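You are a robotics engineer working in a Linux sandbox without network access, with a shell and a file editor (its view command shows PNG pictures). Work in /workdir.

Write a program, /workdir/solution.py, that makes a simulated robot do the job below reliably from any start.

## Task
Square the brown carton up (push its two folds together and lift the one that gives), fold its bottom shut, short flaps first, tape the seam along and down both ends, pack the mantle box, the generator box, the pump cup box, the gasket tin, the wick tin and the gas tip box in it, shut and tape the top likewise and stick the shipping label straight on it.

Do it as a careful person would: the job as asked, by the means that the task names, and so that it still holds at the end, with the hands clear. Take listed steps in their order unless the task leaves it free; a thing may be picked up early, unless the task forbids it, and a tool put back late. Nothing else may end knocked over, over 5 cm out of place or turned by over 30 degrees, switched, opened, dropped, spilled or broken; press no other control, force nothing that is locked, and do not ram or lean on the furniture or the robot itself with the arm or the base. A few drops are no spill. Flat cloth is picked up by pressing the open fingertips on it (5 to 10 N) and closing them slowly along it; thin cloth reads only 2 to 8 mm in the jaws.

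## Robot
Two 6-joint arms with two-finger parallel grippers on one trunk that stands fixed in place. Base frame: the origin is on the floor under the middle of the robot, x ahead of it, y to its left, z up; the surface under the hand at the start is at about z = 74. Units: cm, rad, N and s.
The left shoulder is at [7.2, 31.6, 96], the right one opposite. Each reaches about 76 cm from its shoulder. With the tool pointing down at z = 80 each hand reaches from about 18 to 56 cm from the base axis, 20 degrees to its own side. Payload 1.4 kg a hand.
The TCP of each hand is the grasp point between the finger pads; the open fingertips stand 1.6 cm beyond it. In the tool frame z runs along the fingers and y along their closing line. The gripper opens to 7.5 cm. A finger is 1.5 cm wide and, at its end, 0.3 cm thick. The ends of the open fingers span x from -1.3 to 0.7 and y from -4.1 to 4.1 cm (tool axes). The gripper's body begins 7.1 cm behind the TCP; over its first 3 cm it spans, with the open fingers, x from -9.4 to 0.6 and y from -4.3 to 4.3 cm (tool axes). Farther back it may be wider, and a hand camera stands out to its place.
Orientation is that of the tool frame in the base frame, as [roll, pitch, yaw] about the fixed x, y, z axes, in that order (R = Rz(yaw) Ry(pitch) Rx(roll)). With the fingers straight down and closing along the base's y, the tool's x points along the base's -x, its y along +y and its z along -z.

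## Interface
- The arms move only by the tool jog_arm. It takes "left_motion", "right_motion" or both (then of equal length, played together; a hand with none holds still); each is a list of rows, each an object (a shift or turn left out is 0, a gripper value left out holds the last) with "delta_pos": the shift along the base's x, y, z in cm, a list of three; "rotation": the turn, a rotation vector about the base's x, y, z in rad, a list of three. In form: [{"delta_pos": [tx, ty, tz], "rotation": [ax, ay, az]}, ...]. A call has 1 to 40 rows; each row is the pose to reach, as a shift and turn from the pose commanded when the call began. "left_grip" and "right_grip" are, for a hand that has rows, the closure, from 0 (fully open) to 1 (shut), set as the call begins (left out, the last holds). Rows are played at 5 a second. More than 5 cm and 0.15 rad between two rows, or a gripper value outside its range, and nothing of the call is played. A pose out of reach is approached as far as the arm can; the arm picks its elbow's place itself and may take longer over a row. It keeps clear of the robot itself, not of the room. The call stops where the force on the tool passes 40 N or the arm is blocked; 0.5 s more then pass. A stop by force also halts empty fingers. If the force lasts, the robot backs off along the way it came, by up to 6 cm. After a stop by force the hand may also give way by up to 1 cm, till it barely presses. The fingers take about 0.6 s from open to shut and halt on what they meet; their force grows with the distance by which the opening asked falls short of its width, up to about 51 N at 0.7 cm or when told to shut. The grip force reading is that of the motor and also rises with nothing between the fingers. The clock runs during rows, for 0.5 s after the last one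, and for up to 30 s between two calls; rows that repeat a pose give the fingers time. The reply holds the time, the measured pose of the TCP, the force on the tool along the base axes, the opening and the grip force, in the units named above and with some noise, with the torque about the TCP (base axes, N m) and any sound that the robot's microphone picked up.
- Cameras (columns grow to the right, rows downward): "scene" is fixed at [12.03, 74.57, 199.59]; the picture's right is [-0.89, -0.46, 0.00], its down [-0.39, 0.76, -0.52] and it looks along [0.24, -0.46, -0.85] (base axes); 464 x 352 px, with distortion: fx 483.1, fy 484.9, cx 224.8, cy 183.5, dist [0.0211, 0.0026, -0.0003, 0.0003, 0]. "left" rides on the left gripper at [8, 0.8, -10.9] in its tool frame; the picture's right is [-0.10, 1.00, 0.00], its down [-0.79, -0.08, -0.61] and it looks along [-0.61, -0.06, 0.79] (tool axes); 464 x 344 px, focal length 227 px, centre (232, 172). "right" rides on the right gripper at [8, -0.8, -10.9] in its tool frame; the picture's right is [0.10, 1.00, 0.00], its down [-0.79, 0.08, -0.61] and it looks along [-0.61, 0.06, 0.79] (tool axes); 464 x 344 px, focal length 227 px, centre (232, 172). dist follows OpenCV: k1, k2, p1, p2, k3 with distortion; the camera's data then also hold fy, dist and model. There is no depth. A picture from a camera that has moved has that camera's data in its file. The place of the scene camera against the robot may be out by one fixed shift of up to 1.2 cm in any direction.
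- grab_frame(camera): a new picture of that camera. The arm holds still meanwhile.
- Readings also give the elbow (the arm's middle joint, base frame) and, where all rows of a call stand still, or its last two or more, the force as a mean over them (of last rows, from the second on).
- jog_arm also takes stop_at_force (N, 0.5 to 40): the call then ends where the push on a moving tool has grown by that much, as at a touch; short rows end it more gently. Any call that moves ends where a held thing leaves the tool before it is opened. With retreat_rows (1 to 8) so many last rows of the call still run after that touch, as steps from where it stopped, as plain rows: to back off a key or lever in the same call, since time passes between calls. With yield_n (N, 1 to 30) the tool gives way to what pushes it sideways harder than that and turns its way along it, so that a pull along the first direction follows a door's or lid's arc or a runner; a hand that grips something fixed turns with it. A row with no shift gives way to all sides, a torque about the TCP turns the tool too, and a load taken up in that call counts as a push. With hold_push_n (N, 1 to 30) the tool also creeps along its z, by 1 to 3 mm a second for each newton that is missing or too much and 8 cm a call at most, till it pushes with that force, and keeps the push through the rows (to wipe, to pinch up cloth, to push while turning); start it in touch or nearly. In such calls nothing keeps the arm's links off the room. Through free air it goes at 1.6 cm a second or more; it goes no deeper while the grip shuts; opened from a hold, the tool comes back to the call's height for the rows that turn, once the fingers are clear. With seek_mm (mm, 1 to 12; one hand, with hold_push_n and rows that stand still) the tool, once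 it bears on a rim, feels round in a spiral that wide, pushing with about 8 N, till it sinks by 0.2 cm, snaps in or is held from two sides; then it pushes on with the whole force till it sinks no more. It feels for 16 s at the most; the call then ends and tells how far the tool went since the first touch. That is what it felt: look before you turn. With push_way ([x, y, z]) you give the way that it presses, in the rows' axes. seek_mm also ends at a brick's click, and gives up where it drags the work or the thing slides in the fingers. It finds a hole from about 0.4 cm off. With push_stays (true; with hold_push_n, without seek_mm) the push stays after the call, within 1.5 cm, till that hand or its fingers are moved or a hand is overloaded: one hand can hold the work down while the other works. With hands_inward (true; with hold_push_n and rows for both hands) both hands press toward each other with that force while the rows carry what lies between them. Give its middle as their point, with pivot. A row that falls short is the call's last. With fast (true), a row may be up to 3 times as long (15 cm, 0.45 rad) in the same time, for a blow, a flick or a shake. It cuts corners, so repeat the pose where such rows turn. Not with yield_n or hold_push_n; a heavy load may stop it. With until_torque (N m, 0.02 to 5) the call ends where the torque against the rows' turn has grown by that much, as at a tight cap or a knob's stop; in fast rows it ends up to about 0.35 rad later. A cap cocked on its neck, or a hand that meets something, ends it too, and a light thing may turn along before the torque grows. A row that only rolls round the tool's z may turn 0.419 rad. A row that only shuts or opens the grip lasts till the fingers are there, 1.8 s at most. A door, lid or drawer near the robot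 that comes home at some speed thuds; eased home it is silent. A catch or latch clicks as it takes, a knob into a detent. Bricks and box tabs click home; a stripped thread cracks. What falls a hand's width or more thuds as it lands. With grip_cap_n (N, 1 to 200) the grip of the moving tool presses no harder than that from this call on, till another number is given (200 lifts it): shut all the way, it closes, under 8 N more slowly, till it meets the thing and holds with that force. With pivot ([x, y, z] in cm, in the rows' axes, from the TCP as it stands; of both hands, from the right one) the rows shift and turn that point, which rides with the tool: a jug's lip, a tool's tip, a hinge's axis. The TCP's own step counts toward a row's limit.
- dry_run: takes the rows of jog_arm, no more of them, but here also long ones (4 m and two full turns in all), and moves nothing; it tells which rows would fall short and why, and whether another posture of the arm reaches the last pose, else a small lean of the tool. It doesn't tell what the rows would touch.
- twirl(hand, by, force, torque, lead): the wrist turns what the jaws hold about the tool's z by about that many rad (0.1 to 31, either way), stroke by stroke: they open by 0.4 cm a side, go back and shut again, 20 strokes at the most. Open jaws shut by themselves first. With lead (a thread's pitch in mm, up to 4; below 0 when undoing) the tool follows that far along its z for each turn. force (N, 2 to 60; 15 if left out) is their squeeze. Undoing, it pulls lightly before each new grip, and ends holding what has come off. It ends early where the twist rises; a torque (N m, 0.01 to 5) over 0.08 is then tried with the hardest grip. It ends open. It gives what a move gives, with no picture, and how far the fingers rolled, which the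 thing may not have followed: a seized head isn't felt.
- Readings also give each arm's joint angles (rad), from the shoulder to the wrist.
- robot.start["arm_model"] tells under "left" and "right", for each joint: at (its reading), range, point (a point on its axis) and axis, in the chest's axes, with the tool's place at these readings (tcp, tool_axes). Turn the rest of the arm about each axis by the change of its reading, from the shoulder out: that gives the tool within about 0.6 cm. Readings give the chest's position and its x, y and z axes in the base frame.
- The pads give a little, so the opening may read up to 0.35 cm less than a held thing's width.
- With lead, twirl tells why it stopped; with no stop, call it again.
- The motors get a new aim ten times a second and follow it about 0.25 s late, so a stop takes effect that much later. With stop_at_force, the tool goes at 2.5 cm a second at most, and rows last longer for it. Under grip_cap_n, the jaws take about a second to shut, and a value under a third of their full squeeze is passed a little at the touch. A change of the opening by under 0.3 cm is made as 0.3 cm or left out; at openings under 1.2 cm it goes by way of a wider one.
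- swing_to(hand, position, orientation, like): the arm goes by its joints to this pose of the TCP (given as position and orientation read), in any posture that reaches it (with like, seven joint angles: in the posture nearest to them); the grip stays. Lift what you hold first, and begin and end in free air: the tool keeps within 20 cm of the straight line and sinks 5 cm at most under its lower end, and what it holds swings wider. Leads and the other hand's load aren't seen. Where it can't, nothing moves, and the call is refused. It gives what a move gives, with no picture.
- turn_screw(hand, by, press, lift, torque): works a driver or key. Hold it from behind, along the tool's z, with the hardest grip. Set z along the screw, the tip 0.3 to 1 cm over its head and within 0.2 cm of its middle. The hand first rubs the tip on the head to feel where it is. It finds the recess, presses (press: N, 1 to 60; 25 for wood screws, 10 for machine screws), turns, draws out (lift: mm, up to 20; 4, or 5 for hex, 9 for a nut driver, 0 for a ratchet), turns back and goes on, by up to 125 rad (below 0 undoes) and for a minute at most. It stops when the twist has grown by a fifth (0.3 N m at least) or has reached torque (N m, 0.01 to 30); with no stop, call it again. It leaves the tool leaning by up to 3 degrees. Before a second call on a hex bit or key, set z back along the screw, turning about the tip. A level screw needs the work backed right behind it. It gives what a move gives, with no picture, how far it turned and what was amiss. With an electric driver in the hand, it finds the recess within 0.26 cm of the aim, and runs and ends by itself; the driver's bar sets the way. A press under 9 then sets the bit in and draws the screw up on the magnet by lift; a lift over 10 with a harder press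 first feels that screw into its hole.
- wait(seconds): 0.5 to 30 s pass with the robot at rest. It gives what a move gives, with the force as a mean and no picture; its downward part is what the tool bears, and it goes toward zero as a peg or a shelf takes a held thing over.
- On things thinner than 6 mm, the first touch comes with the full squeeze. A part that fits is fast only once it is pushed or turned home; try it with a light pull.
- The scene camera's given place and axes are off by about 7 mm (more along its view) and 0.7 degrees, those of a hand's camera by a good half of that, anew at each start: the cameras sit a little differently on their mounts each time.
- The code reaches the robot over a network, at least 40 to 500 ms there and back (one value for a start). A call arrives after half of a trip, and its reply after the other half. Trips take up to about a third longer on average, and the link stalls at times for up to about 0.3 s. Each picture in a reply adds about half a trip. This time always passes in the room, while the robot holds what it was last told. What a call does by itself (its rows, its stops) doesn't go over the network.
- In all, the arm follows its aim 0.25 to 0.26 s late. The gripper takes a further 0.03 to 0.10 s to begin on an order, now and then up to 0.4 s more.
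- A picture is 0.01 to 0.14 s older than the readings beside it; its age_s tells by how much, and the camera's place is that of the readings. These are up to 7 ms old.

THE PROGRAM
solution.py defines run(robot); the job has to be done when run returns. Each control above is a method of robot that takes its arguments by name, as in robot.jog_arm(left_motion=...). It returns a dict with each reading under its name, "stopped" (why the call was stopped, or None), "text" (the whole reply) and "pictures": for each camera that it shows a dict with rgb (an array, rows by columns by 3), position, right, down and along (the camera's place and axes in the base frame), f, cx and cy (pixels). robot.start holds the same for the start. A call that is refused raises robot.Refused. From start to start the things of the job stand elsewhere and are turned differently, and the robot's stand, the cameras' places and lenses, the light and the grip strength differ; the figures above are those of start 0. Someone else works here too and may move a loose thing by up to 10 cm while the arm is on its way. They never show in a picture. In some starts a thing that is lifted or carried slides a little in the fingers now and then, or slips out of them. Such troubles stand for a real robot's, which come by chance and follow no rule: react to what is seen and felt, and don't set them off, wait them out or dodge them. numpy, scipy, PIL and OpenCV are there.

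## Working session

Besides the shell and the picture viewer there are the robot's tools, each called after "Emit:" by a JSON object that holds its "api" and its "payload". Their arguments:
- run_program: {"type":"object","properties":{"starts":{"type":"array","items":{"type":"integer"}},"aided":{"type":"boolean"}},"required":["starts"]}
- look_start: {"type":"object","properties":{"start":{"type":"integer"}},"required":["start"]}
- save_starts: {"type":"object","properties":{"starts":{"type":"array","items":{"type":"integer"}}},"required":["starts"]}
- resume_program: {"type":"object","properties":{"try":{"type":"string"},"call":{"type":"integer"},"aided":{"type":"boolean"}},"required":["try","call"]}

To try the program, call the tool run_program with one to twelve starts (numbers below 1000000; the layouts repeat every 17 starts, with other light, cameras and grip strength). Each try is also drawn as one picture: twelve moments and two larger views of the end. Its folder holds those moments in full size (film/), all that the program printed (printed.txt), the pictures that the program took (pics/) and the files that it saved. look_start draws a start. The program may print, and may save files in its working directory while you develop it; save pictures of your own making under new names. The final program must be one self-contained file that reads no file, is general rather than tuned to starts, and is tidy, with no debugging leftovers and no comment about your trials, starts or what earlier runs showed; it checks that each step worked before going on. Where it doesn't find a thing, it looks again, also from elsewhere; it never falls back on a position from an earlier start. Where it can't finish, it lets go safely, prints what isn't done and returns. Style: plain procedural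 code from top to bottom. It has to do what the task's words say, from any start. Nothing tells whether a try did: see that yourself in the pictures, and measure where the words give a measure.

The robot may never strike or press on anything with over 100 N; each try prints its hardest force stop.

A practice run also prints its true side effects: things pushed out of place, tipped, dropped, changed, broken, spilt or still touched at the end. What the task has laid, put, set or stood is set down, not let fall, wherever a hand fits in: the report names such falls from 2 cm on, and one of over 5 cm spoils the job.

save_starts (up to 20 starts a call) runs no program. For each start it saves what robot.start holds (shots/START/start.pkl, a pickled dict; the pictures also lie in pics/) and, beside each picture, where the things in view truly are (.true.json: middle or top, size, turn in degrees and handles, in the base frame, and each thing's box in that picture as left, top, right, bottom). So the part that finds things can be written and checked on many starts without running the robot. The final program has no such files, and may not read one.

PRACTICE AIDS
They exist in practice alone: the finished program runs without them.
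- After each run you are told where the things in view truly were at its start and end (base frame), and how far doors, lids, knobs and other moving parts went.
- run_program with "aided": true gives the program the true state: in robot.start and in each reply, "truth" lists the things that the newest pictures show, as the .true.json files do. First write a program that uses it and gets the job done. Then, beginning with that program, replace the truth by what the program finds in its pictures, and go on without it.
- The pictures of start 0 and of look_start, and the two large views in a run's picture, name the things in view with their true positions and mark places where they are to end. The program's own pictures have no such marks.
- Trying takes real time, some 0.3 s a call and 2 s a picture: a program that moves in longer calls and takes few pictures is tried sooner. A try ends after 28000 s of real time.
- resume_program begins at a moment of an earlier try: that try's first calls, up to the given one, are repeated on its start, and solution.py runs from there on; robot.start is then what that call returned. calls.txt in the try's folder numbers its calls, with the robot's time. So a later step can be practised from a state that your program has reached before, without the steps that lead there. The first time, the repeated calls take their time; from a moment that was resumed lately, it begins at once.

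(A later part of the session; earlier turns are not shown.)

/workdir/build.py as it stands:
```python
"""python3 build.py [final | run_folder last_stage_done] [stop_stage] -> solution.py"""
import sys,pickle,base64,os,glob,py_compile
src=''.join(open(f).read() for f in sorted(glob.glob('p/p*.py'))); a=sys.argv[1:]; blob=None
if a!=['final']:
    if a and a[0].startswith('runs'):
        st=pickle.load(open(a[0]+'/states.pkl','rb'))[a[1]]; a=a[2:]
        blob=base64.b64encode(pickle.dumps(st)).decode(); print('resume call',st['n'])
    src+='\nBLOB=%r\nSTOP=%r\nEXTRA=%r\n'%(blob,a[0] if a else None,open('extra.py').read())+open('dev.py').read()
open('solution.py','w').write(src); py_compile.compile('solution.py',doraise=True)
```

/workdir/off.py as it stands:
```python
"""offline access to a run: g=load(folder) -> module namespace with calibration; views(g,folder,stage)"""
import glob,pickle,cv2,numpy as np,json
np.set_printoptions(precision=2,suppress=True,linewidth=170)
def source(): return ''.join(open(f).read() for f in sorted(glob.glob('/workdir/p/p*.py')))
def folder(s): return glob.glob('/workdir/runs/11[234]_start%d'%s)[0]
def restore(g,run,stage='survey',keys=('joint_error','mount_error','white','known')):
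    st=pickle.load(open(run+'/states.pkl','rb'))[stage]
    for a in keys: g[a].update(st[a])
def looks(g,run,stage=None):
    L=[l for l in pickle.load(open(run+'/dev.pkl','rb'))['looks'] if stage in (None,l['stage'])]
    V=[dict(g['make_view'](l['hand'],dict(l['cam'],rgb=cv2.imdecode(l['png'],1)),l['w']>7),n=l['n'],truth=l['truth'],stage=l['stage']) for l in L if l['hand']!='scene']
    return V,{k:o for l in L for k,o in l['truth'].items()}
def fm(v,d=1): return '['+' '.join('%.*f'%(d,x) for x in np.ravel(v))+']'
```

```bash
cd /workdir && ls && ls p && wc -l p/*.py job.py lib*.py dev.py build.py off.py && cat p/p1_geometry.py
```

```text
__pycache__
an1.py
an10.py
an11.py
an12.py
an13.py
an14.py
an15.py
an16.py
an17.py
an18.py
an2.py
an3.py
an4.py
an5.py
an6.py
an7.py
an8.py
an9.py
build.py
c0.py
c1.py
c2.py
c3.py
c4.py
c5.py
d1.py
dev.py
dry2.pkl
e1.png
e1.py
e10.py
e11.py
e12.py
e13.py
e14.py
e15.py
e16.py
e17.py
e2.png
e2.py
e20.py
e3.py
e30.png
e4.py
e45.png
e5.py
e6.py
e60.png
e7.py
e8.py
e9.py
extra.py
fake.py
h.png
h0.png
h1.png
j_cal.py
job.py
job_a.py
job_b.py
kin.py
lay.py
lg.py
lib0.py
lib1.py
lib2.py
mk.py
mk.sh
mont.py
off.py
p
pics
runs
shots
solution.py
start0
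t.py
t0.png
t1.png
t2.png
t3.png
v
warp.py
p1_geometry.py
p2_motion.py
p3_views.py
p4_fit.py
p6_job.py
  186 p/p1_geometry.py
  139 p/p2_motion.py
  129 p/p3_views.py
  164 p/p4_fit.py
   22 p/p6_job.py
  359 job.py
   90 lib0.py
  137 lib1.py
   21 lib2.py
   48 dev.py
    9 build.py
   13 off.py
 1317 total
"""Set up a flat carton, tape its bottom, pack the order, tape its top and label it.

Lengths are in cm, forces in N, angles in degrees (joint angles in rad). A pose is a point and a matrix whose
columns are the tool's axes; a waypoint is a pose, optionally with the force that the hand is to exert there.
"""
import math

import cv2
import numpy as np

X, Y, Z = np.eye(3)
ZERO = np.zeros(3)
SIDE = {'left': 1.0, 'right': -1.0}
TABLE = 74.0
BOARD = 75.2                      # top of the two boards
HALF_LENGTH, HALF_WIDTH, HEIGHT = 11.0, 7.5, 10.1      # inside of the carton
FLAP, CARD = 7.5, 0.35


class Trouble(Exception):
    """A step did not work."""


# ---------------------------------------------------------------- geometry

def vec(*values):
    return np.array(values, float)


def unit(v):
    return v / np.linalg.norm(v)


def level(v):
    return v * (1, 1, 0)


def sin(degrees):
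    return math.sin(math.radians(degrees))


def cos(degrees):
    return math.cos(math.radians(degrees))


def cross(a, b):
    return vec(a[1] * b[2] - a[2] * b[1], a[2] * b[0] - a[0] * b[2], a[0] * b[1] - a[1] * b[0])


def rotation(vector):
    return cv2.Rodrigues(np.asarray(vector, float))[0]


def turn(axis, degrees):
    return rotation(unit(axis) * math.radians(degrees))


def between(A, B):
    """Rotation vector that takes the axes A to the axes B."""
    return cv2.Rodrigues(B @ A.T)[0].ravel()


def tool(z, x):
    """Axes with the given z, and with x as near to the given one as can be."""
    z = unit(z)
    x = unit(x - z * (x @ z))
    return np.array([x, cross(z, x), z]).T


def tilted(toward, degrees):
    """Straight down, leant toward a level direction."""
    return toward * sin(degrees) - Z * cos(degrees)


def heading(v):
    return math.degrees(math.atan2(v[1], v[0]))


def wrapped(angle, period=360):
    return (angle + period / 2) % period - period / 2


# ---------------------------------------------------------------- the arms

LOW = vec(-2.58, -1.536, 0.27, -1.536, 0.035, -2.06)
HIGH = vec(3.02, 2.06, 3.054, 1.536, 3.107, 2.06)
UPPER_ARM, FOREARM, FOREARM_ANGLE = 26.4, math.hypot(24.5, 6), math.atan2(6, 24.5)
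FLANGE = np.array([-Z, Y, X]).T
STIFFNESS = vec(80, 80, 80, 10, 10, 10)                      # of the motors, N m / rad
FRICTION = vec(4.5, 13, 9, 5, 5, 7) / 1000                   # lag that it causes, rad
FLEX = np.radians([0.06, 0.06, 0.05, 0.55, 1.0, 0.6])        # give behind the encoders, rad / N m
LINK_WEIGHTS = vec(14.4, 9.6, 4.6, 3.9, 7.4)
HAND_CAPSULES = np.array([[4.01, -6.49, -3.39, -8.55, 5.74, -0.46, 0.21], [-4.43, 0.57, -7.07, -2.34, 0.46, -16.74, 0.73],
                          [3.52, 1.25, -8.02, 11.33, 0.02, -11.65, 0.6], [-6, -10.24, -11.95, -0.4, 7.65, -9.77, 0.85],
                          [1.47, -1.59, 7.25, -6.7, -4.31, -4.29, 0.54], [-10.36, -5.82, -10.33, -13.29, 4.26, -13.87, 0.59]])

joint_error = {hand: np.zeros(6) for hand in SIDE}           # true angle less its reading, found by calibrate()
mount_error = {hand: np.zeros(6) for hand in SIDE}           # shift and turn of the hand's camera, likewise


def shoulder(hand):
    return vec(6, 30 * SIDE[hand], 96)


def outward(hand, p):
    return unit(level(p - shoulder(hand)))


def forward(hand, q):
    """TCP, tool axes, and a point on and the axis of each joint."""
    s = SIDE[hand]
    chain = [(shoulder(hand), -s * Z, q[0]), (2 * X, Y, q[1]), (UPPER_ARM * Z, Y, q[2] - math.pi / 2),
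             (vec(24.5, 0, 6), Y, q[3]), (7.4 * X, s * Z, q[4] - math.pi / 2), (ZERO, -s * X, q[5])]
    p, R, points, axes = ZERO, np.eye(3), [], []
    for offset, axis, angle in chain:
        p = p + R @ offset
        points.append(p)
        axes.append(R @ axis)
        R = R @ rotation(axis * angle)
    return p + R @ vec(16.63, 0, -4.4), R @ FLANGE, np.array(points), np.array(axes)


def inverse(hand, p, R):
    """Joint angles for a pose; the elbow's goes on below its limit where the pose is too far."""
    s = SIDE[hand]
    d = p - 16.63 * R[:, 2] - 4.4 * R[:, 0] - shoulder(hand)
    swing = math.atan2(d[1], d[0])
    M = rotation(-swing * Z) @ R @ FLANGE.T
    pitch = math.atan2(-M[2, 0], M[0, 0])
    r, z = math.hypot(d[0], d[1]) - 2 - 7.4 * math.cos(pitch), d[2] + 7.4 * math.sin(pitch)
    c = (r * r + z * z - UPPER_ARM ** 2 - FOREARM ** 2) / (2 * UPPER_ARM * FOREARM)
    bend = math.acos(max(c, -1)) if c < 1 else 3 * (1 - c)
    lift = math.atan2(r, z) - math.atan2(FOREARM * math.sin(bend), UPPER_ARM + FOREARM * math.cos(bend))
    elbow = bend + FOREARM_ANGLE
    return vec(-s * swing, lift, elbow, wrapped(pitch - lift - elbow + math.pi / 2, 2 * math.pi),
               math.pi / 2 + s * math.asin(min(1, max(-1, M[1, 0]))), -s * math.atan2(-M[1, 2], M[1, 1]))


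def jacobian(hand, q):
    """Joint torques per unit of force (N) and torque (N m) at the TCP."""
    p, _, points, axes = forward(hand, q)
    return np.hstack([np.cross(axes, p - points) / 100, axes])


def own_weight(hand, q):
    """Joint torques from the arm's weight."""
    p, R, points, axes = forward(hand, q)
    centres = np.vstack([(points[1:4] + points[2:5]) / 2, points[4], p + R @ vec(-3.5, 0, -10)])
    moments = (centres - points[:, None]) * (np.triu(np.ones((6, 5)), -1) * LINK_WEIGHTS)[..., None]
    return (axes * np.cross(moments.sum(1), -Z)).sum(1) / 100


def margin(hand, p, R, *_):
    """How far a pose stays inside the joints' ranges and off the robot's stand, in rad or tens of cm."""
    q = inverse(hand, p, R)
    read = q - joint_error[hand]
    joints = np.minimum(np.minimum(q, read) - LOW, HIGH - np.maximum(q, read))
    joints[2] *= 0.25 if joints[2] > 0 else 1
    rear = p + np.array([[8, 0, -10.9], [-4.4, 0, -16.63]]) @ R.T
    stand = np.hypot(np.maximum(rear[:, 0] - 21, 0), np.maximum(rear[:, 2] - 83, 0)).min() - 4.8
    return min(joints.min(), stand / 10)


def lean(hand, p, R, wanted=0.09):
    """The axes R, leant away from the shoulder by as little as it takes to reach p."""
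    options = [turn(cross(outward(hand, p), Z), angle) @ R for angle in range(0, 62, 2)]
    return next((A for A in options if margin(hand, p, A) > wanted), None) if any(
        margin(hand, p, A) > wanted for A in options) else max(options, key=lambda A: margin(hand, p, A))


def clearance(poses):
    """Room between the two arms beyond what the controller insists on."""
    parts = []
    for hand, (p, R, *_) in poses.items():
        joints = forward(hand, inverse(hand, p, R))[2]
        mirror = vec(1, SIDE[hand], 1)
        parts.append((np.vstack([p + HAND_CAPSULES[:, :3] * mirror @ R.T, joints[1:4]]),
                      np.vstack([p + HAND_CAPSULES[:, 3:6] * mirror @ R.T, joints[2:5]]),
                      np.r_[HAND_CAPSULES[:, 6], 5.72, 4.06, 2.71]))
    (a, b, r1), (c, d, r2) = parts
    u, v, w = (b - a)[:, None], d - c, a[:, None] - c
    uu, uv, vv, uw, vw = ((m * n).sum(-1) for m, n in ((u, u), (u, v), (v, v), (u, w), (v, w)))
    s = np.clip((uv * vw - vv * uw) / (uu * vv - uv * uv + 1e-9), 0, 1)
    t = np.clip((uv * s + vw) / vv, 0, 1)
    s = np.clip((uv * t - uw) / uu, 0, 1)
    return (np.linalg.norm(w + s[..., None] * u - t[..., None] * v, axis=-1) - r1[:, None] - r2).min()
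```

```bash
cd /workdir && cat p/p2_motion.py p/p3_views.py
```

```text
# ---------------------------------------------------------------- moving

OPEN = 7.5
link = {}                         # the robot and its newest reply
command, aim = {}, {}             # per hand: the pose last commanded, and the true waypoint that it was to bring about
lag, bias = {}, {}                # per hand: joint angles added to commands against friction and what else is missed
load = {hand: (0, ZERO, ZERO) for hand in SIDE}              # weight held, its centre, and the point that does the pushing
borne = {hand: 0.0 for hand in SIDE}                         # as much of that weight as the hand has taken up


def readings(hand):
    return np.delete(link['reply'][hand + '_joint angles'], 2)


def width(hand):
    return link['reply'][hand + '_gripper_width']


def torques(hand, q, R, force):
    """What the joints give to exert a force and bear the load."""
    _, centre, tip = load[hand]
    weight = borne[hand] * Z
    return jacobian(hand, q) @ np.r_[force + weight, (cross(R @ centre, weight) + cross(R @ tip, force)) / 100]


def strain(hand):
    """Joint torques as the motors' lag behind their command shows them."""
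    behind = inverse(hand, *command[hand]) - readings(hand)
    return STIFFNESS * (behind - np.clip(behind, -0.7 * FRICTION, 0.7 * FRICTION))


def pose(hand):
    """Where the hand truly is."""
    q = readings(hand)
    return forward(hand, q + joint_error[hand] + FLEX * (own_weight(hand, q) - strain(hand)))[:2]


def effort(hand):
    """The force that the hand exerts."""
    q = readings(hand)
    R = forward(hand, q)[1]
    idle = torques(hand, q, R, ZERO)
    J = np.array([torques(hand, q, R, axis) - idle for axis in np.eye(3)]).T
    doubt = STIFFNESS * FRICTION
    return np.linalg.lstsq(J / doubt[:, None], (strain(hand) - idle) / doubt, rcond=None)[0]


def restart(hand):
    """Take the hand's present pose as its command, as the robot does after a stop."""
    command[hand] = forward(hand, readings(hand))[:2]
    aim[hand] = pose(hand) + (ZERO,)
    lag[hand], bias[hand], borne[hand] = np.zeros(6), np.zeros(6), 0.0


def blend(a, b, part):
    """The pose or waypoint that lies a part of the way from a to b."""
    return (a[0] + part * (b[0] - a[0]), rotation(part * between(a[1], b[1])) @ a[1],
            *[f + part * (g - f) for f, g in zip(a[2:], b[2:])])


def divide(start, goals, shift, angle):
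    """Steps from start through the goals (each a pose or waypoint per hand), none longer than given."""
    steps = []
    for goal in goals:
        count = math.ceil(max(1e-6, *[max(np.linalg.norm(b[0] - a[0]) / shift, np.linalg.norm(between(a[1], b[1])) / angle,
                                          *[np.linalg.norm(g - f) / 1.8 for f, g in zip(a[2:], b[2:])])
                                      for a, b in ((start[hand], goal[hand]) for hand in goal)]))
        steps += [{hand: blend(start[hand], goal[hand], k / count) for hand in goal} for k in range(1, count + 1)]
        start = goal
    return steps


def command_for(hand, waypoint):
    """The pose to command next so that the soft arm truly comes to the waypoint."""
    p, R, force = waypoint
    q = inverse(hand, p, R)
    lag[hand] = np.clip(lag[hand] + 4 * (q - inverse(hand, *aim[hand][:2])), -FRICTION, FRICTION)
    borne[hand] += np.clip(load[hand][0] - borne[hand], -0.7, 0.7)
    aim[hand] = waypoint
    given = torques(hand, q, R, force)
    q = q - joint_error[hand] - FLEX * (own_weight(hand, q) - given) + given / STIFFNESS + lag[hand] + bias[hand]
    return forward(hand, np.clip(q, LOW + 0.005, HIGH - 0.005))[:2]


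def move(paths, step=2.6, angle=0.08, jaws=None, hold=0, **options):
    """Take one hand or both through as many waypoints each. Tells whether they got through without a stop."""
    goals = [{hand: (*w, ZERO)[:3] for hand, w in zip(paths, ways)} for ways in zip(*paths.values())]
    steps = divide(aim, goals, step, angle)
    if min(margin(hand, *w) for one in steps for hand, w in one.items()) < -0.12:
        raise Trouble('a pose is out of reach')
    poses = [{hand: command_for(hand, w) for hand, w in one.items()} for one in steps + steps[-1:] * hold]
    poses = divide(command, poses, 4.8, 0.145)
    for first in range(0, len(poses), 40):
        call = dict(options, **{hand + '_grip': float(1 - opening / OPEN) for hand, opening in (jaws or {}).items()})
        for hand in paths:
            p, R = command[hand]
            call[hand + '_motion'] = [{'delta_pos': (one[hand][0] - p).tolist(), 'rotation': between(R, one[hand][1]).tolist()}
                                      for one in poses[first:first + 40]]
        reply = link['reply'] = link['robot'].jog_arm(**call)
        command.update(poses[first:first + 40][-1])
        if reply['stopped'] or 'out of reach' in reply['text']:
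            for hand in SIDE if reply['stopped'] else paths:
                restart(hand)
            return False
    return True


def go(hand, *waypoints, jaws=None, **options):
    return move({hand: waypoints}, jaws=None if jaws is None else {hand: jaws}, **options)


def grip(hand, opening, hold=3, **options):
    return go(hand, aim[hand], jaws=opening, hold=hold, **options)


def settle(hand, tolerance=0.12):
    """In free air, correct what the hand has fallen short of its aim."""
    for _ in range(2):
        p, R = pose(hand)
        if np.linalg.norm(p - aim[hand][0]) < tolerance:
            return
        miss = inverse(hand, *aim[hand][:2]) - inverse(hand, p, R)
        push = np.where(np.abs(miss) > 0.002, np.sign(miss) * FRICTION, lag[hand])
        bias[hand] = bias[hand] + np.where(push * lag[hand] > 0, miss, 0)
        lag[hand] = push
        go(hand, aim[hand], hold=1)


def by_joints(hand, *poses, count=6):
    """Waypoints from the first of the poses through the others, evenly spaced in the joints."""
    angles = [inverse(hand, *one[:2]) for one in poses]
    return [forward(hand, a + (b - a) * k / count)[:2] for a, b in zip(angles, angles[1:]) for k in range(1, count + 1)]


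def swing(goals, **options):
    """Move hands quickly by their joints; goals holds as many poses for each."""
    return move({hand: by_joints(hand, aim[hand], *poses) for hand, poses in goals.items()}, step=3.5, angle=0.12, **options)


# ---------------------------------------------------------------- pictures

FOCAL, CENTRE = 227.2, vec(231.5, 171.5)
MOUNT = {hand: (vec(8.0, 0.8 * s, -10.93), tool(vec(-0.6093, -0.0598 * s, 0.7907), vec(-0.0977 * s, 0.9952, 0)))
         for hand, s in SIDE.items()}
FINGER_ENDS = np.array([[0.6, -3.9, 1.5], [0.6, 3.86, 1.5]])          # of the open jaws, in the tool's axes
OWN_HAND = np.array([[168, 128], [186, 148], [182, 235], [275, 235], [275, 148], [292, 125], [320, 150], [400, 205],
                     [435, 260], [464, 344], [0, 344], [20, 265], [60, 210], [140, 152]])

white = {hand: np.zeros(2) for hand in SIDE}                 # each camera's colour cast


def make_view(hand, picture, jaws_open=True):
    """A picture with the joint readings that it was taken at and a mask of what the hand leaves free."""
    place, axes = MOUNT[hand]
    R = np.array([picture[key] for key in ('right', 'down', 'along')]).T @ axes.T
    q = inverse(hand, np.array(picture['position']) - R @ place, R)
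    rgb = np.asarray(picture['rgb'], np.uint8)
    free = np.ones(rgb.shape[:2], np.uint8)
    cv2.fillPoly(free, [OWN_HAND], 0)
    if not jaws_open:
        free[125:, 100:364] = 0
    view = {'hand': hand, 'q': q + FLEX * own_weight(hand, q), 'rgb': rgb, 'free': free}
    view['camera'] = camera_pose(view, joint_error[hand], mount_error[hand])
    return view


def camera_pose(view, joints, mount):
    p, R = forward(view['hand'], view['q'] + joints)[:2]
    place, axes = MOUNT[view['hand']]
    return p + R @ (place + mount[:3]), R @ axes @ rotation(mount[3:])


def project(camera, points):
    """Pixels of points; those behind the camera land far outside the picture."""
    local = (points - camera[0]) @ camera[1]
    return np.where(local[..., 2:] > 1, CENTRE + FOCAL * local[..., :2] / np.maximum(local[..., 2:], 1), -9999)


def sample(image, pixels):
    """Values of an image at an array of pixels with two leading axes; 0 outside."""
    return cv2.remap(image, pixels.astype(np.float32), None, cv2.INTER_LINEAR)


def features(view):
    """Rays to and descriptors of the distinct points of a picture."""
    points, codes = cv2.SIFT_create(0, 3, 0.015).detectAndCompute(cv2.cvtColor(view['rgb'], cv2.COLOR_RGB2GRAY), view['free'])
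    if len(points) < 2:
        return np.zeros((2, 3)) + Z, np.zeros((2, 128))
    rays = np.c_[(np.array([point.pt for point in points]) - 0.25 - CENTRE) / FOCAL, np.ones(len(points))]
    return rays / np.linalg.norm(rays, axis=1, keepdims=True), np.sqrt(codes / codes.sum(1, keepdims=True))


def epipolar(cameras, pairs):
    """By how many pixels each pair of rays misses meeting."""
    i, j, a, b = pairs
    places, axes = (np.array(part) for part in zip(*cameras))
    a, b, base = np.einsum('nij,nj->ni', axes[i], a), np.einsum('nij,nj->ni', axes[j], b), places[j] - places[i]
    return FOCAL * (np.cross(a, b) * base).sum(1) / np.sqrt((np.cross(base, a) ** 2 + np.cross(base, b) ** 2).sum(1))


def match(views):
    """Pairs of rays from two views that seem to show the same point."""
    found = [features(view) for view in views]
    parts = []
    for i, (rays, codes) in enumerate(found):
        for j, (other_rays, other_codes) in enumerate(found[:i]):
            unlike = 1 - codes @ other_codes.T
            best, two = unlike.argmin(1), np.partition(unlike, 1, axis=1)
            sure = (two[:, 0] < 0.6 * two[:, 1]) & (unlike.argmin(0)[best] == np.arange(len(best)))
            parts.append((np.full(sure.sum(), i), np.full(sure.sum(), j), rays[sure], other_rays[best[sure]]))
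    pairs = [np.concatenate(part) for part in zip(*parts)]
    near = np.abs(epipolar([view['camera'] for view in views], pairs)) < 28
    return [part[near] for part in pairs]


def finger_ends(views):
    """Pixels of the two fingertips, which stay dark while the background changes."""
    bright = np.percentile([view['rgb'].max(2) for view in views], 85, axis=0).astype(np.float32)
    ends = []
    for column, row in project(MOUNT[views[0]['hand']], FINGER_ENDS).round().astype(int):
        patch = cv2.resize(bright[row - 16:row + 24, column - 20:column + 20], None, fx=4, fy=4)
        dark = patch < (np.percentile(patch, 3) + np.median(patch[:60])) / 2
        _, parts, sizes, _ = cv2.connectedComponentsWithStats(dark.astype(np.uint8))
        rows, columns = np.nonzero(parts == 1 + sizes[1:, cv2.CC_STAT_AREA].argmax())
        ends.append((column - 20.375 + columns[rows < rows.min() + 12].mean() / 4, row - 16.375 + rows.min() / 4))
    return np.array(ends)


def improve(misses, x, prior, spread, scale, trust):
    """One robust Gauss-Newton step. misses(x) are in pixels; those far beyond the scale count little."""
    r = misses(x)
    J = np.array([(misses(x + 1e-4 * spread * e) - r) / 1e-4 for e in np.eye(len(x))]).T
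    weights = trust / scale ** 2 / (1 + (r / scale) ** 2) ** 2
    return x - spread * np.linalg.solve(J.T @ (J * weights[:, None]) + np.eye(len(x)), J.T @ (weights * r) + (x - prior) / spread)


def look(hand):
    picture = link['robot'].grab_frame(camera=hand)['pictures'][hand]
    return make_view(hand, picture, width(hand) > OPEN - 0.5)


def calibrate(views):
    """Find the errors of the joints' readings and of the cameras' mounts from how the views agree."""
    pairs = match(views)
    if len(pairs[0]) < 200:
        raise Trouble('the pictures show too little to calibrate the arms')
    ends = {hand: finger_ends([view for view in views if view['hand'] == hand]) for hand in SIDE}

    def misses(x):
        errors = dict(zip(SIDE, x.reshape(2, 2, 6)))
        cameras = [camera_pose(view, *errors[view['hand']]) for view in views]
        tips = [project((MOUNT[hand][0] + mount[:3], MOUNT[hand][1] @ rotation(mount[3:])), FINGER_ENDS) - ends[hand]
                for hand, (_, mount) in errors.items()]
        return np.r_[epipolar(cameras, pairs), np.tile(np.ravel(tips), 40) / 2]

    spread = np.tile(np.r_[np.radians([1.3, 0.6, 0.8, 2, 1.5, 1.5]), [0.25] * 3, [0.005] * 3], 2)
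    x = np.zeros(24)
    for scale in (20, 14, 10, 6, 4, 3, 2, 1.5, 1, 1):
        x = improve(misses, x, 0, spread, scale, 0.08)
    if np.median(np.abs(misses(x))) > 1.5:
        raise Trouble('the views do not agree')
    for hand, (joints, mount) in zip(SIDE, x.reshape(2, 2, 6)):
        joint_error[hand], mount_error[hand] = joints, mount
        aim[hand] = pose(hand) + (ZERO,)
    for view in views:
        view['camera'] = camera_pose(view, joint_error[view['hand']], mount_error[view['hand']])
```

```bash
cd /workdir && cat p/p4_fit.py p/p6_job.py dev.py build.py off.py; cat extra.py
```

```text
# ---------------------------------------------------------------- finding things

HUES = {'tan': (57, 24, 0.16), 'red': (5, 24, 0.25), 'blue': (-125, 45, 0.13), 'green': (135, 35, 0.14),
        'yellow': (81, 11, 0.55), 'orange': (58, 18, 0.75)}          # hue, its tolerance, least saturation


def ramp(values, middle, span):
    return np.clip((values - middle) / span + 0.5, 0, 1)


def tones(view):
    return np.log(cv2.GaussianBlur(view['rgb'].astype(np.float32), (0, 0), 0.7) + 8)


def balance(views):
    """Take each camera's colour cast from the greys that fill most of its pictures."""
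    for hand in SIDE:
        chroma = -np.diff(np.vstack([tones(view)[view['free'] > 0][::11] for view in views if view['hand'] == hand]))
        for radius in (0.25, 0.15, 0.1, 0.08, 0.08):
            white[hand] = np.median(chroma[np.linalg.norm(chroma - white[hand], axis=1) < radius], axis=0)


def colour_map(view, colour):
    """How well each pixel has the colour, from 0 to 1."""
    if colour not in view:
        tone = tones(view)
        a, b = np.moveaxis(-np.diff(tone) - white[view['hand']].astype(np.float32), 2, 0)
        saturation = np.hypot(a, b)
        if colour in HUES:
            hue, tolerance, least = HUES[colour]
            off = np.abs(wrapped(np.degrees(np.arctan2(b, a)) - hue))
            view[colour] = ramp(saturation, least, 0.6 * least) * ramp(-off, -tolerance, 0.6 * tolerance)
        else:
            wood = tone[..., 1][colour_map(view, 'tan') * view['free'] > 0.5]
            light = tone[..., 1] - (np.percentile(wood, 65) if len(wood) > 500 else np.median(tone[..., 1]))
            shade = {'white': ramp(light, 0.22, 0.15), 'black': ramp(-light, 0.4, 0.3), 'plain': 1}[colour]
            view[colour] = ramp(-saturation, -0.16, 0.1) * shade
    return view[colour]


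def edge_maps(view, colour, blur):
    """The slope of the colour's map, and the strength of any edges by twice their direction."""
    if 'edges' not in view:
        tone = tones(view)
        planes = np.dstack([tone.mean(2), -1.5 * np.diff(tone)])
        dx, dy = (cv2.Sobel(planes, -1, i, 1 - i, scale=1 / 8) for i in (1, 0))
        doubled = np.dstack([(dx * dx - dy * dy).sum(2), 2 * (dx * dy).sum(2)])
        size = np.linalg.norm(doubled, axis=2, keepdims=True) ** 0.5
        view['edges'] = doubled / (size + 0.01) / (size + 0.07)
    if (colour, blur) not in view:
        slopes = [cv2.Sobel(colour_map(view, colour), -1, i, 1 - i, scale=1 / 8) for i in (1, 0)]
        maps = np.dstack(slopes + [0.35 * view['edges']]) * view['free'][..., None]
        view[colour, blur] = cv2.GaussianBlur(maps, (0, 0), blur) * (2.5 * math.hypot(blur, 1))
    return view[colour, blur]


def covered(rays, corners, faces, before=np.inf):
    """Which rays meet one of the faces before so many of their lengths; all as seen from the camera."""
    hidden = np.zeros(len(rays), bool)
    for face in faces:
        v = corners[face]
        sides = np.cross(v, np.roll(v, -1, 0))
        normal = sides.sum(0)
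        depth = normal @ v[0]
        hidden |= (rays @ sides.T * depth > 0).all(1) & (abs(depth) < before * np.abs(rays @ normal) + 1e-9)
    return hidden


def fit(model, x, spread, views, colour, rounds=16):
    """Fit a model, which maps parameters to corners and faces, to the views.

    Gives the parameters and how well the model's edges are borne out, which is about 1 at best.
    """
    x, scatter, random = np.array(x, float), np.diag(np.square(spread)), np.random.default_rng(0)
    prior = x.copy()
    corners, faces = model(x)
    edges = {tuple(sorted(pair)) for face in faces for pair in zip(face, face[1:] + face[:1])}
    spacing = sum(np.linalg.norm(corners[i] - corners[j]) for i, j in edges) / 220
    spots = [(i, j, (k + 0.5) / n) for i, j in edges
             for n in [math.ceil(np.linalg.norm(corners[i] - corners[j]) / spacing)] for k in range(n)]
    first, second, part = (np.array(column) for column in zip(*spots))
    for blur in np.repeat([5, 3, 1.7, 0.8], rounds // 4):
        tries = np.vstack([x, random.multivariate_normal(x, scatter, 50 + 25 * len(x))])
        shapes = np.array([model(one)[0] for one in tries])
        along = shapes[:, second] - shapes[:, first]
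        points = shapes[:, first] + along * part[:, None]
        scores, count = np.zeros(len(tries)), 30
        for view in views:
            place = view['camera'][0]
            rays = points[0] - place
            seen = sample(view['free'], project(view['camera'], points[:1]))[0] > 0
            if seen.sum() < 10:
                continue
            seen &= ~covered(rays, shapes[0] - place, faces, 0.985)
            across = np.cross(along[0, seen], rays[seen])
            across *= 0.008 * np.linalg.norm(rays[seen], axis=1, keepdims=True) / np.linalg.norm(across, axis=1, keepdims=True)
            inward = 1.0 * covered(rays[seen] + across, shapes[0] - place, faces) - covered(rays[seen] - across, shapes[0] - place, faces)
            pixels = project(view['camera'], points[:, seen])
            tangent = project(view['camera'], points[:, seen] + 0.01 * along[:, seen]) - pixels
            dx, dy = np.moveaxis(tangent / (np.linalg.norm(tangent, axis=2, keepdims=True) + 1e-9), 2, 0)
            maps = np.moveaxis(sample(edge_maps(view, colour, blur), pixels), 2, 0)
            scores += (inward * (maps[0] * dy - maps[1] * dx) + maps[2] * (dy * dy - dx * dx) - 2 * maps[3] * dx * dy).sum(1) / 2
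            count += seen.sum()
        scores = scores / count - 0.004 * (((tries - prior) / spread) ** 2).sum(1)
        best = tries[np.argsort(-scores)[:len(tries) // 10]]
        scatter = 0.3 * scatter + 0.7 * (best - x).T @ (best - x) / len(best)
        x = best.mean(0)
    return x, scores.max()


def prism(outline, low, high):
    """Corners and faces of an upright solid."""
    n = len(outline)
    sides = [[k, (k + 1) % n, n + (k + 1) % n, n + k] for k in range(n)]
    return np.vstack([outline + high * Z, outline + low * Z]), [list(range(n))] + sides * (low < high)


def rectangle(length, breadth):
    return np.array([[1, 1, 0], [-1, 1, 0], [-1, -1, 0], [1, -1, 0]]) * vec(length, breadth, 0) / 2


def circle(diameter):
    return np.array([[cos(angle), sin(angle), 0] for angle in range(0, 360, 24)]) * diameter / 2


def joined(*solids):
    starts = np.cumsum([0] + [len(corners) for corners, _ in solids])
    return (np.vstack([corners for corners, _ in solids]),
            [[start + k for k in face] for start, (_, faces) in zip(starts, solids) for face in faces])


def placed(solid):
    """The model of a rigid thing, whose parameters are its x, y, heading and, if given, a change of height."""
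    return lambda x: (solid[0] @ turn(Z, x[2]).T + vec(x[0], x[1], sum(x[3:])), solid[1])


CELL = 0.4
GRID = np.dstack(np.meshgrid(np.arange(14, 90, CELL), np.arange(-76, 76, CELL), [0], indexing='ij'))


def overhead(views, colour, height):
    """How well each cell of the grid has the colour, supposing that it lies at the height."""
    total, weight = 0, 0.05
    points = GRID + height * Z
    for view in views:
        pixels, sight = project(view['camera'], points), view['camera'][0] - points
        steep = sample(view['free'], pixels) * (sight[..., 2] / np.linalg.norm(sight, axis=2)) ** 4
        total, weight = total + steep * sample(colour_map(view, colour), pixels), weight + steep
    return (total / weight).astype(np.float32)


def likeliest(plan, outline, headings, allowed=1, rim=1.6):
    """Where and how turned an outline covers most of a plan, and least around it: x, y, heading, and how well."""
    reach = math.ceil((np.linalg.norm(outline, axis=1).max() + rim) / CELL) + 2
    best = []
    for angle in headings:
        inside = np.zeros((2 * reach + 1,) * 2, np.uint8)
        cv2.fillPoly(inside, [((outline @ turn(Z, angle).T)[:, 1::-1] / CELL + reach).round().astype(np.int32)], 1)
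        around = (cv2.distanceTransform(1 - inside, cv2.DIST_L2, 3) < rim / CELL) & (inside == 0)
        response = cv2.filter2D(plan, -1, inside / inside.sum() - around / around.sum()) * allowed
        best.append((*GRID.reshape(-1, 3)[response.argmax(), :2], angle, response.max()))
    return np.array(max(best, key=lambda one: one[3]))


# ---------------------------------------------------------------- the job

SURVEY = np.array([[0.89, -0.22, 1.59, 1.32, 2.13, -0.49], [0.68, -0.19, 1.93, 1.4, 2.36, -1.0],
                   [1.0, -0.06, 2.47, 1.24, 2.45, -0.47], [0.62, 0.11, 2.37, -0.23, 2.34, -1.66],
                   [0.08, 0.66, 0.88, 1.41, 1.03, -0.98], [0.34, 0.55, 0.97, 1.18, 1.64, 0.56],
                   [0.08, 0.74, 0.95, 1.42, 0.82, 1.33], [-0.22, 0.34, 1.34, 1.13, 1.52, 1.49],
                   [0.08, 0.56, 1.49, 0.59, 0.85, 1.43], [0.06, -0.27, 2.52, 0.27, 1.02, 1.28],
                   [-0.53, -0.58, 2.1, 1.18, 0.96, 0.71], [-0.38, -0.31, 1.56, 1.35, 1.28, 0.3]])
known = {}


def survey():
    views = []
    for q in SURVEY:
        swing({hand: [forward(hand, q)[:2]] for hand in SIDE}, jaws=dict.fromkeys(SIDE, OPEN), hold=3)
        views += [look(hand) for hand in SIDE]
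    calibrate(views)


STEPS = [survey]


# ================= development harness =================
import pickle, base64, traceback, time
np.set_printoptions(precision=2, suppress=True, linewidth=170)
DEV = {'n': 0, 'log': [], 'looks': [], 'truth': {}, 'fake': False, 'stage': ''}
STATE = ['joint_error', 'mount_error', 'white', 'command', 'aim', 'lag', 'bias', 'load', 'borne', 'known']
def fm(v, d=1): return '[' + ' '.join('%.*f' % (d, x) for x in np.ravel(v)) + ']'
class Proxy:
    def __init__(s, robot): s.r = robot; s.start = robot.start; s.Refused = getattr(robot, 'Refused', Exception)
    def jog_arm(s, **a):
        r = s.r.jog_arm(**a); DEV['n'] += 1
        DEV['log'].append((DEV['n'], DEV['stage'], {k: v for k, v in r.items() if k not in ('pictures', 'arm_model', 'truth')}, dict(command), dict(aim), [h for h in SIDE if h + '_motion' in a]))
        x = ' | '.join(l[:150] for l in r['text'].split('\n') if l and not l.startswith(('clock', 'left_', 'right_', 'chest', 'stopped')) and 'joints allow' not in l and 'stops so far' not in l)
        if r['stopped'] or x: print('  !', DEV['n'], (r['stopped'] or '')[:110], x)
        return r
    def wait(s, **a):
        DEV['n'] += 1; return s.r.wait(**a)
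    def grab_frame(s, camera):
        r = s.r.grab_frame(camera=camera); DEV['n'] += 1
        T = {o['name']: o for o in r.get('truth') or []}
        if DEV.get('tn') != DEV['n'] - 1: DEV['truth'] = {}
        DEV['tn'] = DEV['n']; DEV['truth'].update(T)
        if not DEV['fake']:
            DEV['looks'].append(dict(n=DEV['n'], stage=DEV['stage'], hand=camera, png=cv2.imencode('.png', r['pictures'][camera]['rgb'])[1], cam={k: v for k, v in r['pictures'][camera].items() if k != 'rgb'}, truth=T,
                                     w=width(camera) if camera in SIDE else 0))
        return r
exec(EXTRA)
def run(robot):
    link.update(robot=Proxy(robot), reply=robot.start)
    for hand in SIDE: restart(hand)
    steps = [s if callable(s) else s[1] for s in STEPS]; names = []
    for f in steps: names.append(f.__name__ + ('2' if f.__name__ in names else ''))
    k = 0; states = {}; g = globals()
    if BLOB:
        st = pickle.loads(base64.b64decode(BLOB)); k = names.index(st['stage']) + 1; DEV['n'] = st['n']
        for a in STATE: g[a].update(st[a])
        if DEV['fake']: link['reply'] = dict(link['reply'], **st['reply'])
    try:
        for f, name in list(zip(steps, names))[k:]:
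            DEV['stage'] = name; print('--', name, DEV['n']); f()
            states[name] = pickle.loads(pickle.dumps(dict({a: g[a] for a in STATE}, stage=name, n=DEV['n'], reply={k: v for k, v in link['reply'].items() if k not in ('pictures', 'arm_model', 'truth')})))
            if name == STOP: break
        print('DONE', DEV['n'], link['reply']['clock'])
    except Exception as e:
        print('FAILED', DEV['stage'], DEV['n'], repr(e)[:200], ' < '.join('%s:%d' % (f.name, f.lineno) for f in traceback.extract_tb(e.__traceback__)[:0:-1][:5]))
    if not DEV['fake']:
        pickle.dump(states, open('states.pkl', 'wb')); pickle.dump({k: DEV[k] for k in ('log', 'looks')}, open('dev.pkl', 'wb'))
"""python3 build.py [final | run_folder last_stage_done] [stop_stage] -> solution.py"""
import sys,pickle,base64,os,glob,py_compile
src=''.join(open(f).read() for f in sorted(glob.glob('p/p*.py'))); a=sys.argv[1:]; blob=None
if a!=['final']:
    if a and a[0].startswith('runs'):
        st=pickle.load(open(a[0]+'/states.pkl','rb'))[a[1]]; a=a[2:]
        blob=base64.b64encode(pickle.dumps(st)).decode(); print('resume call',st['n'])
    src+='\nBLOB=%r\nSTOP=%r\nEXTRA=%r\n'%(blob,a[0] if a else None,open('extra.py').read())+open('dev.py').read()
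open('solution.py','w').write(src); py_compile.compile('solution.py',doraise=True)
"""offline access to a run: g=load(folder) -> module namespace with calibration; views(g,folder,stage)"""
import glob,pickle,cv2,numpy as np,json
np.set_printoptions(precision=2,suppress=True,linewidth=170)
def source(): return ''.join(open(f).read() for f in sorted(glob.glob('/workdir/p/p*.py')))
def folder(s): return glob.glob('/workdir/runs/11[234]_start%d'%s)[0]
def restore(g,run,stage='survey',keys=('joint_error','mount_error','white','known')):
    st=pickle.load(open(run+'/states.pkl','rb'))[stage]
    for a in keys: g[a].update(st[a])
def looks(g,run,stage=None):
    L=[l for l in pickle.load(open(run+'/dev.pkl','rb'))['looks'] if stage in (None,l['stage'])]
    V=[dict(g['make_view'](l['hand'],dict(l['cam'],rgb=cv2.imdecode(l['png'],1)),l['w']>7),n=l['n'],truth=l['truth'],stage=l['stage']) for l in L if l['hand']!='scene']
    return V,{k:o for l in L for k,o in l['truth'].items()}
def fm(v,d=1): return '['+' '.join('%.*f'%(d,x) for x in np.ravel(v))+']'
```

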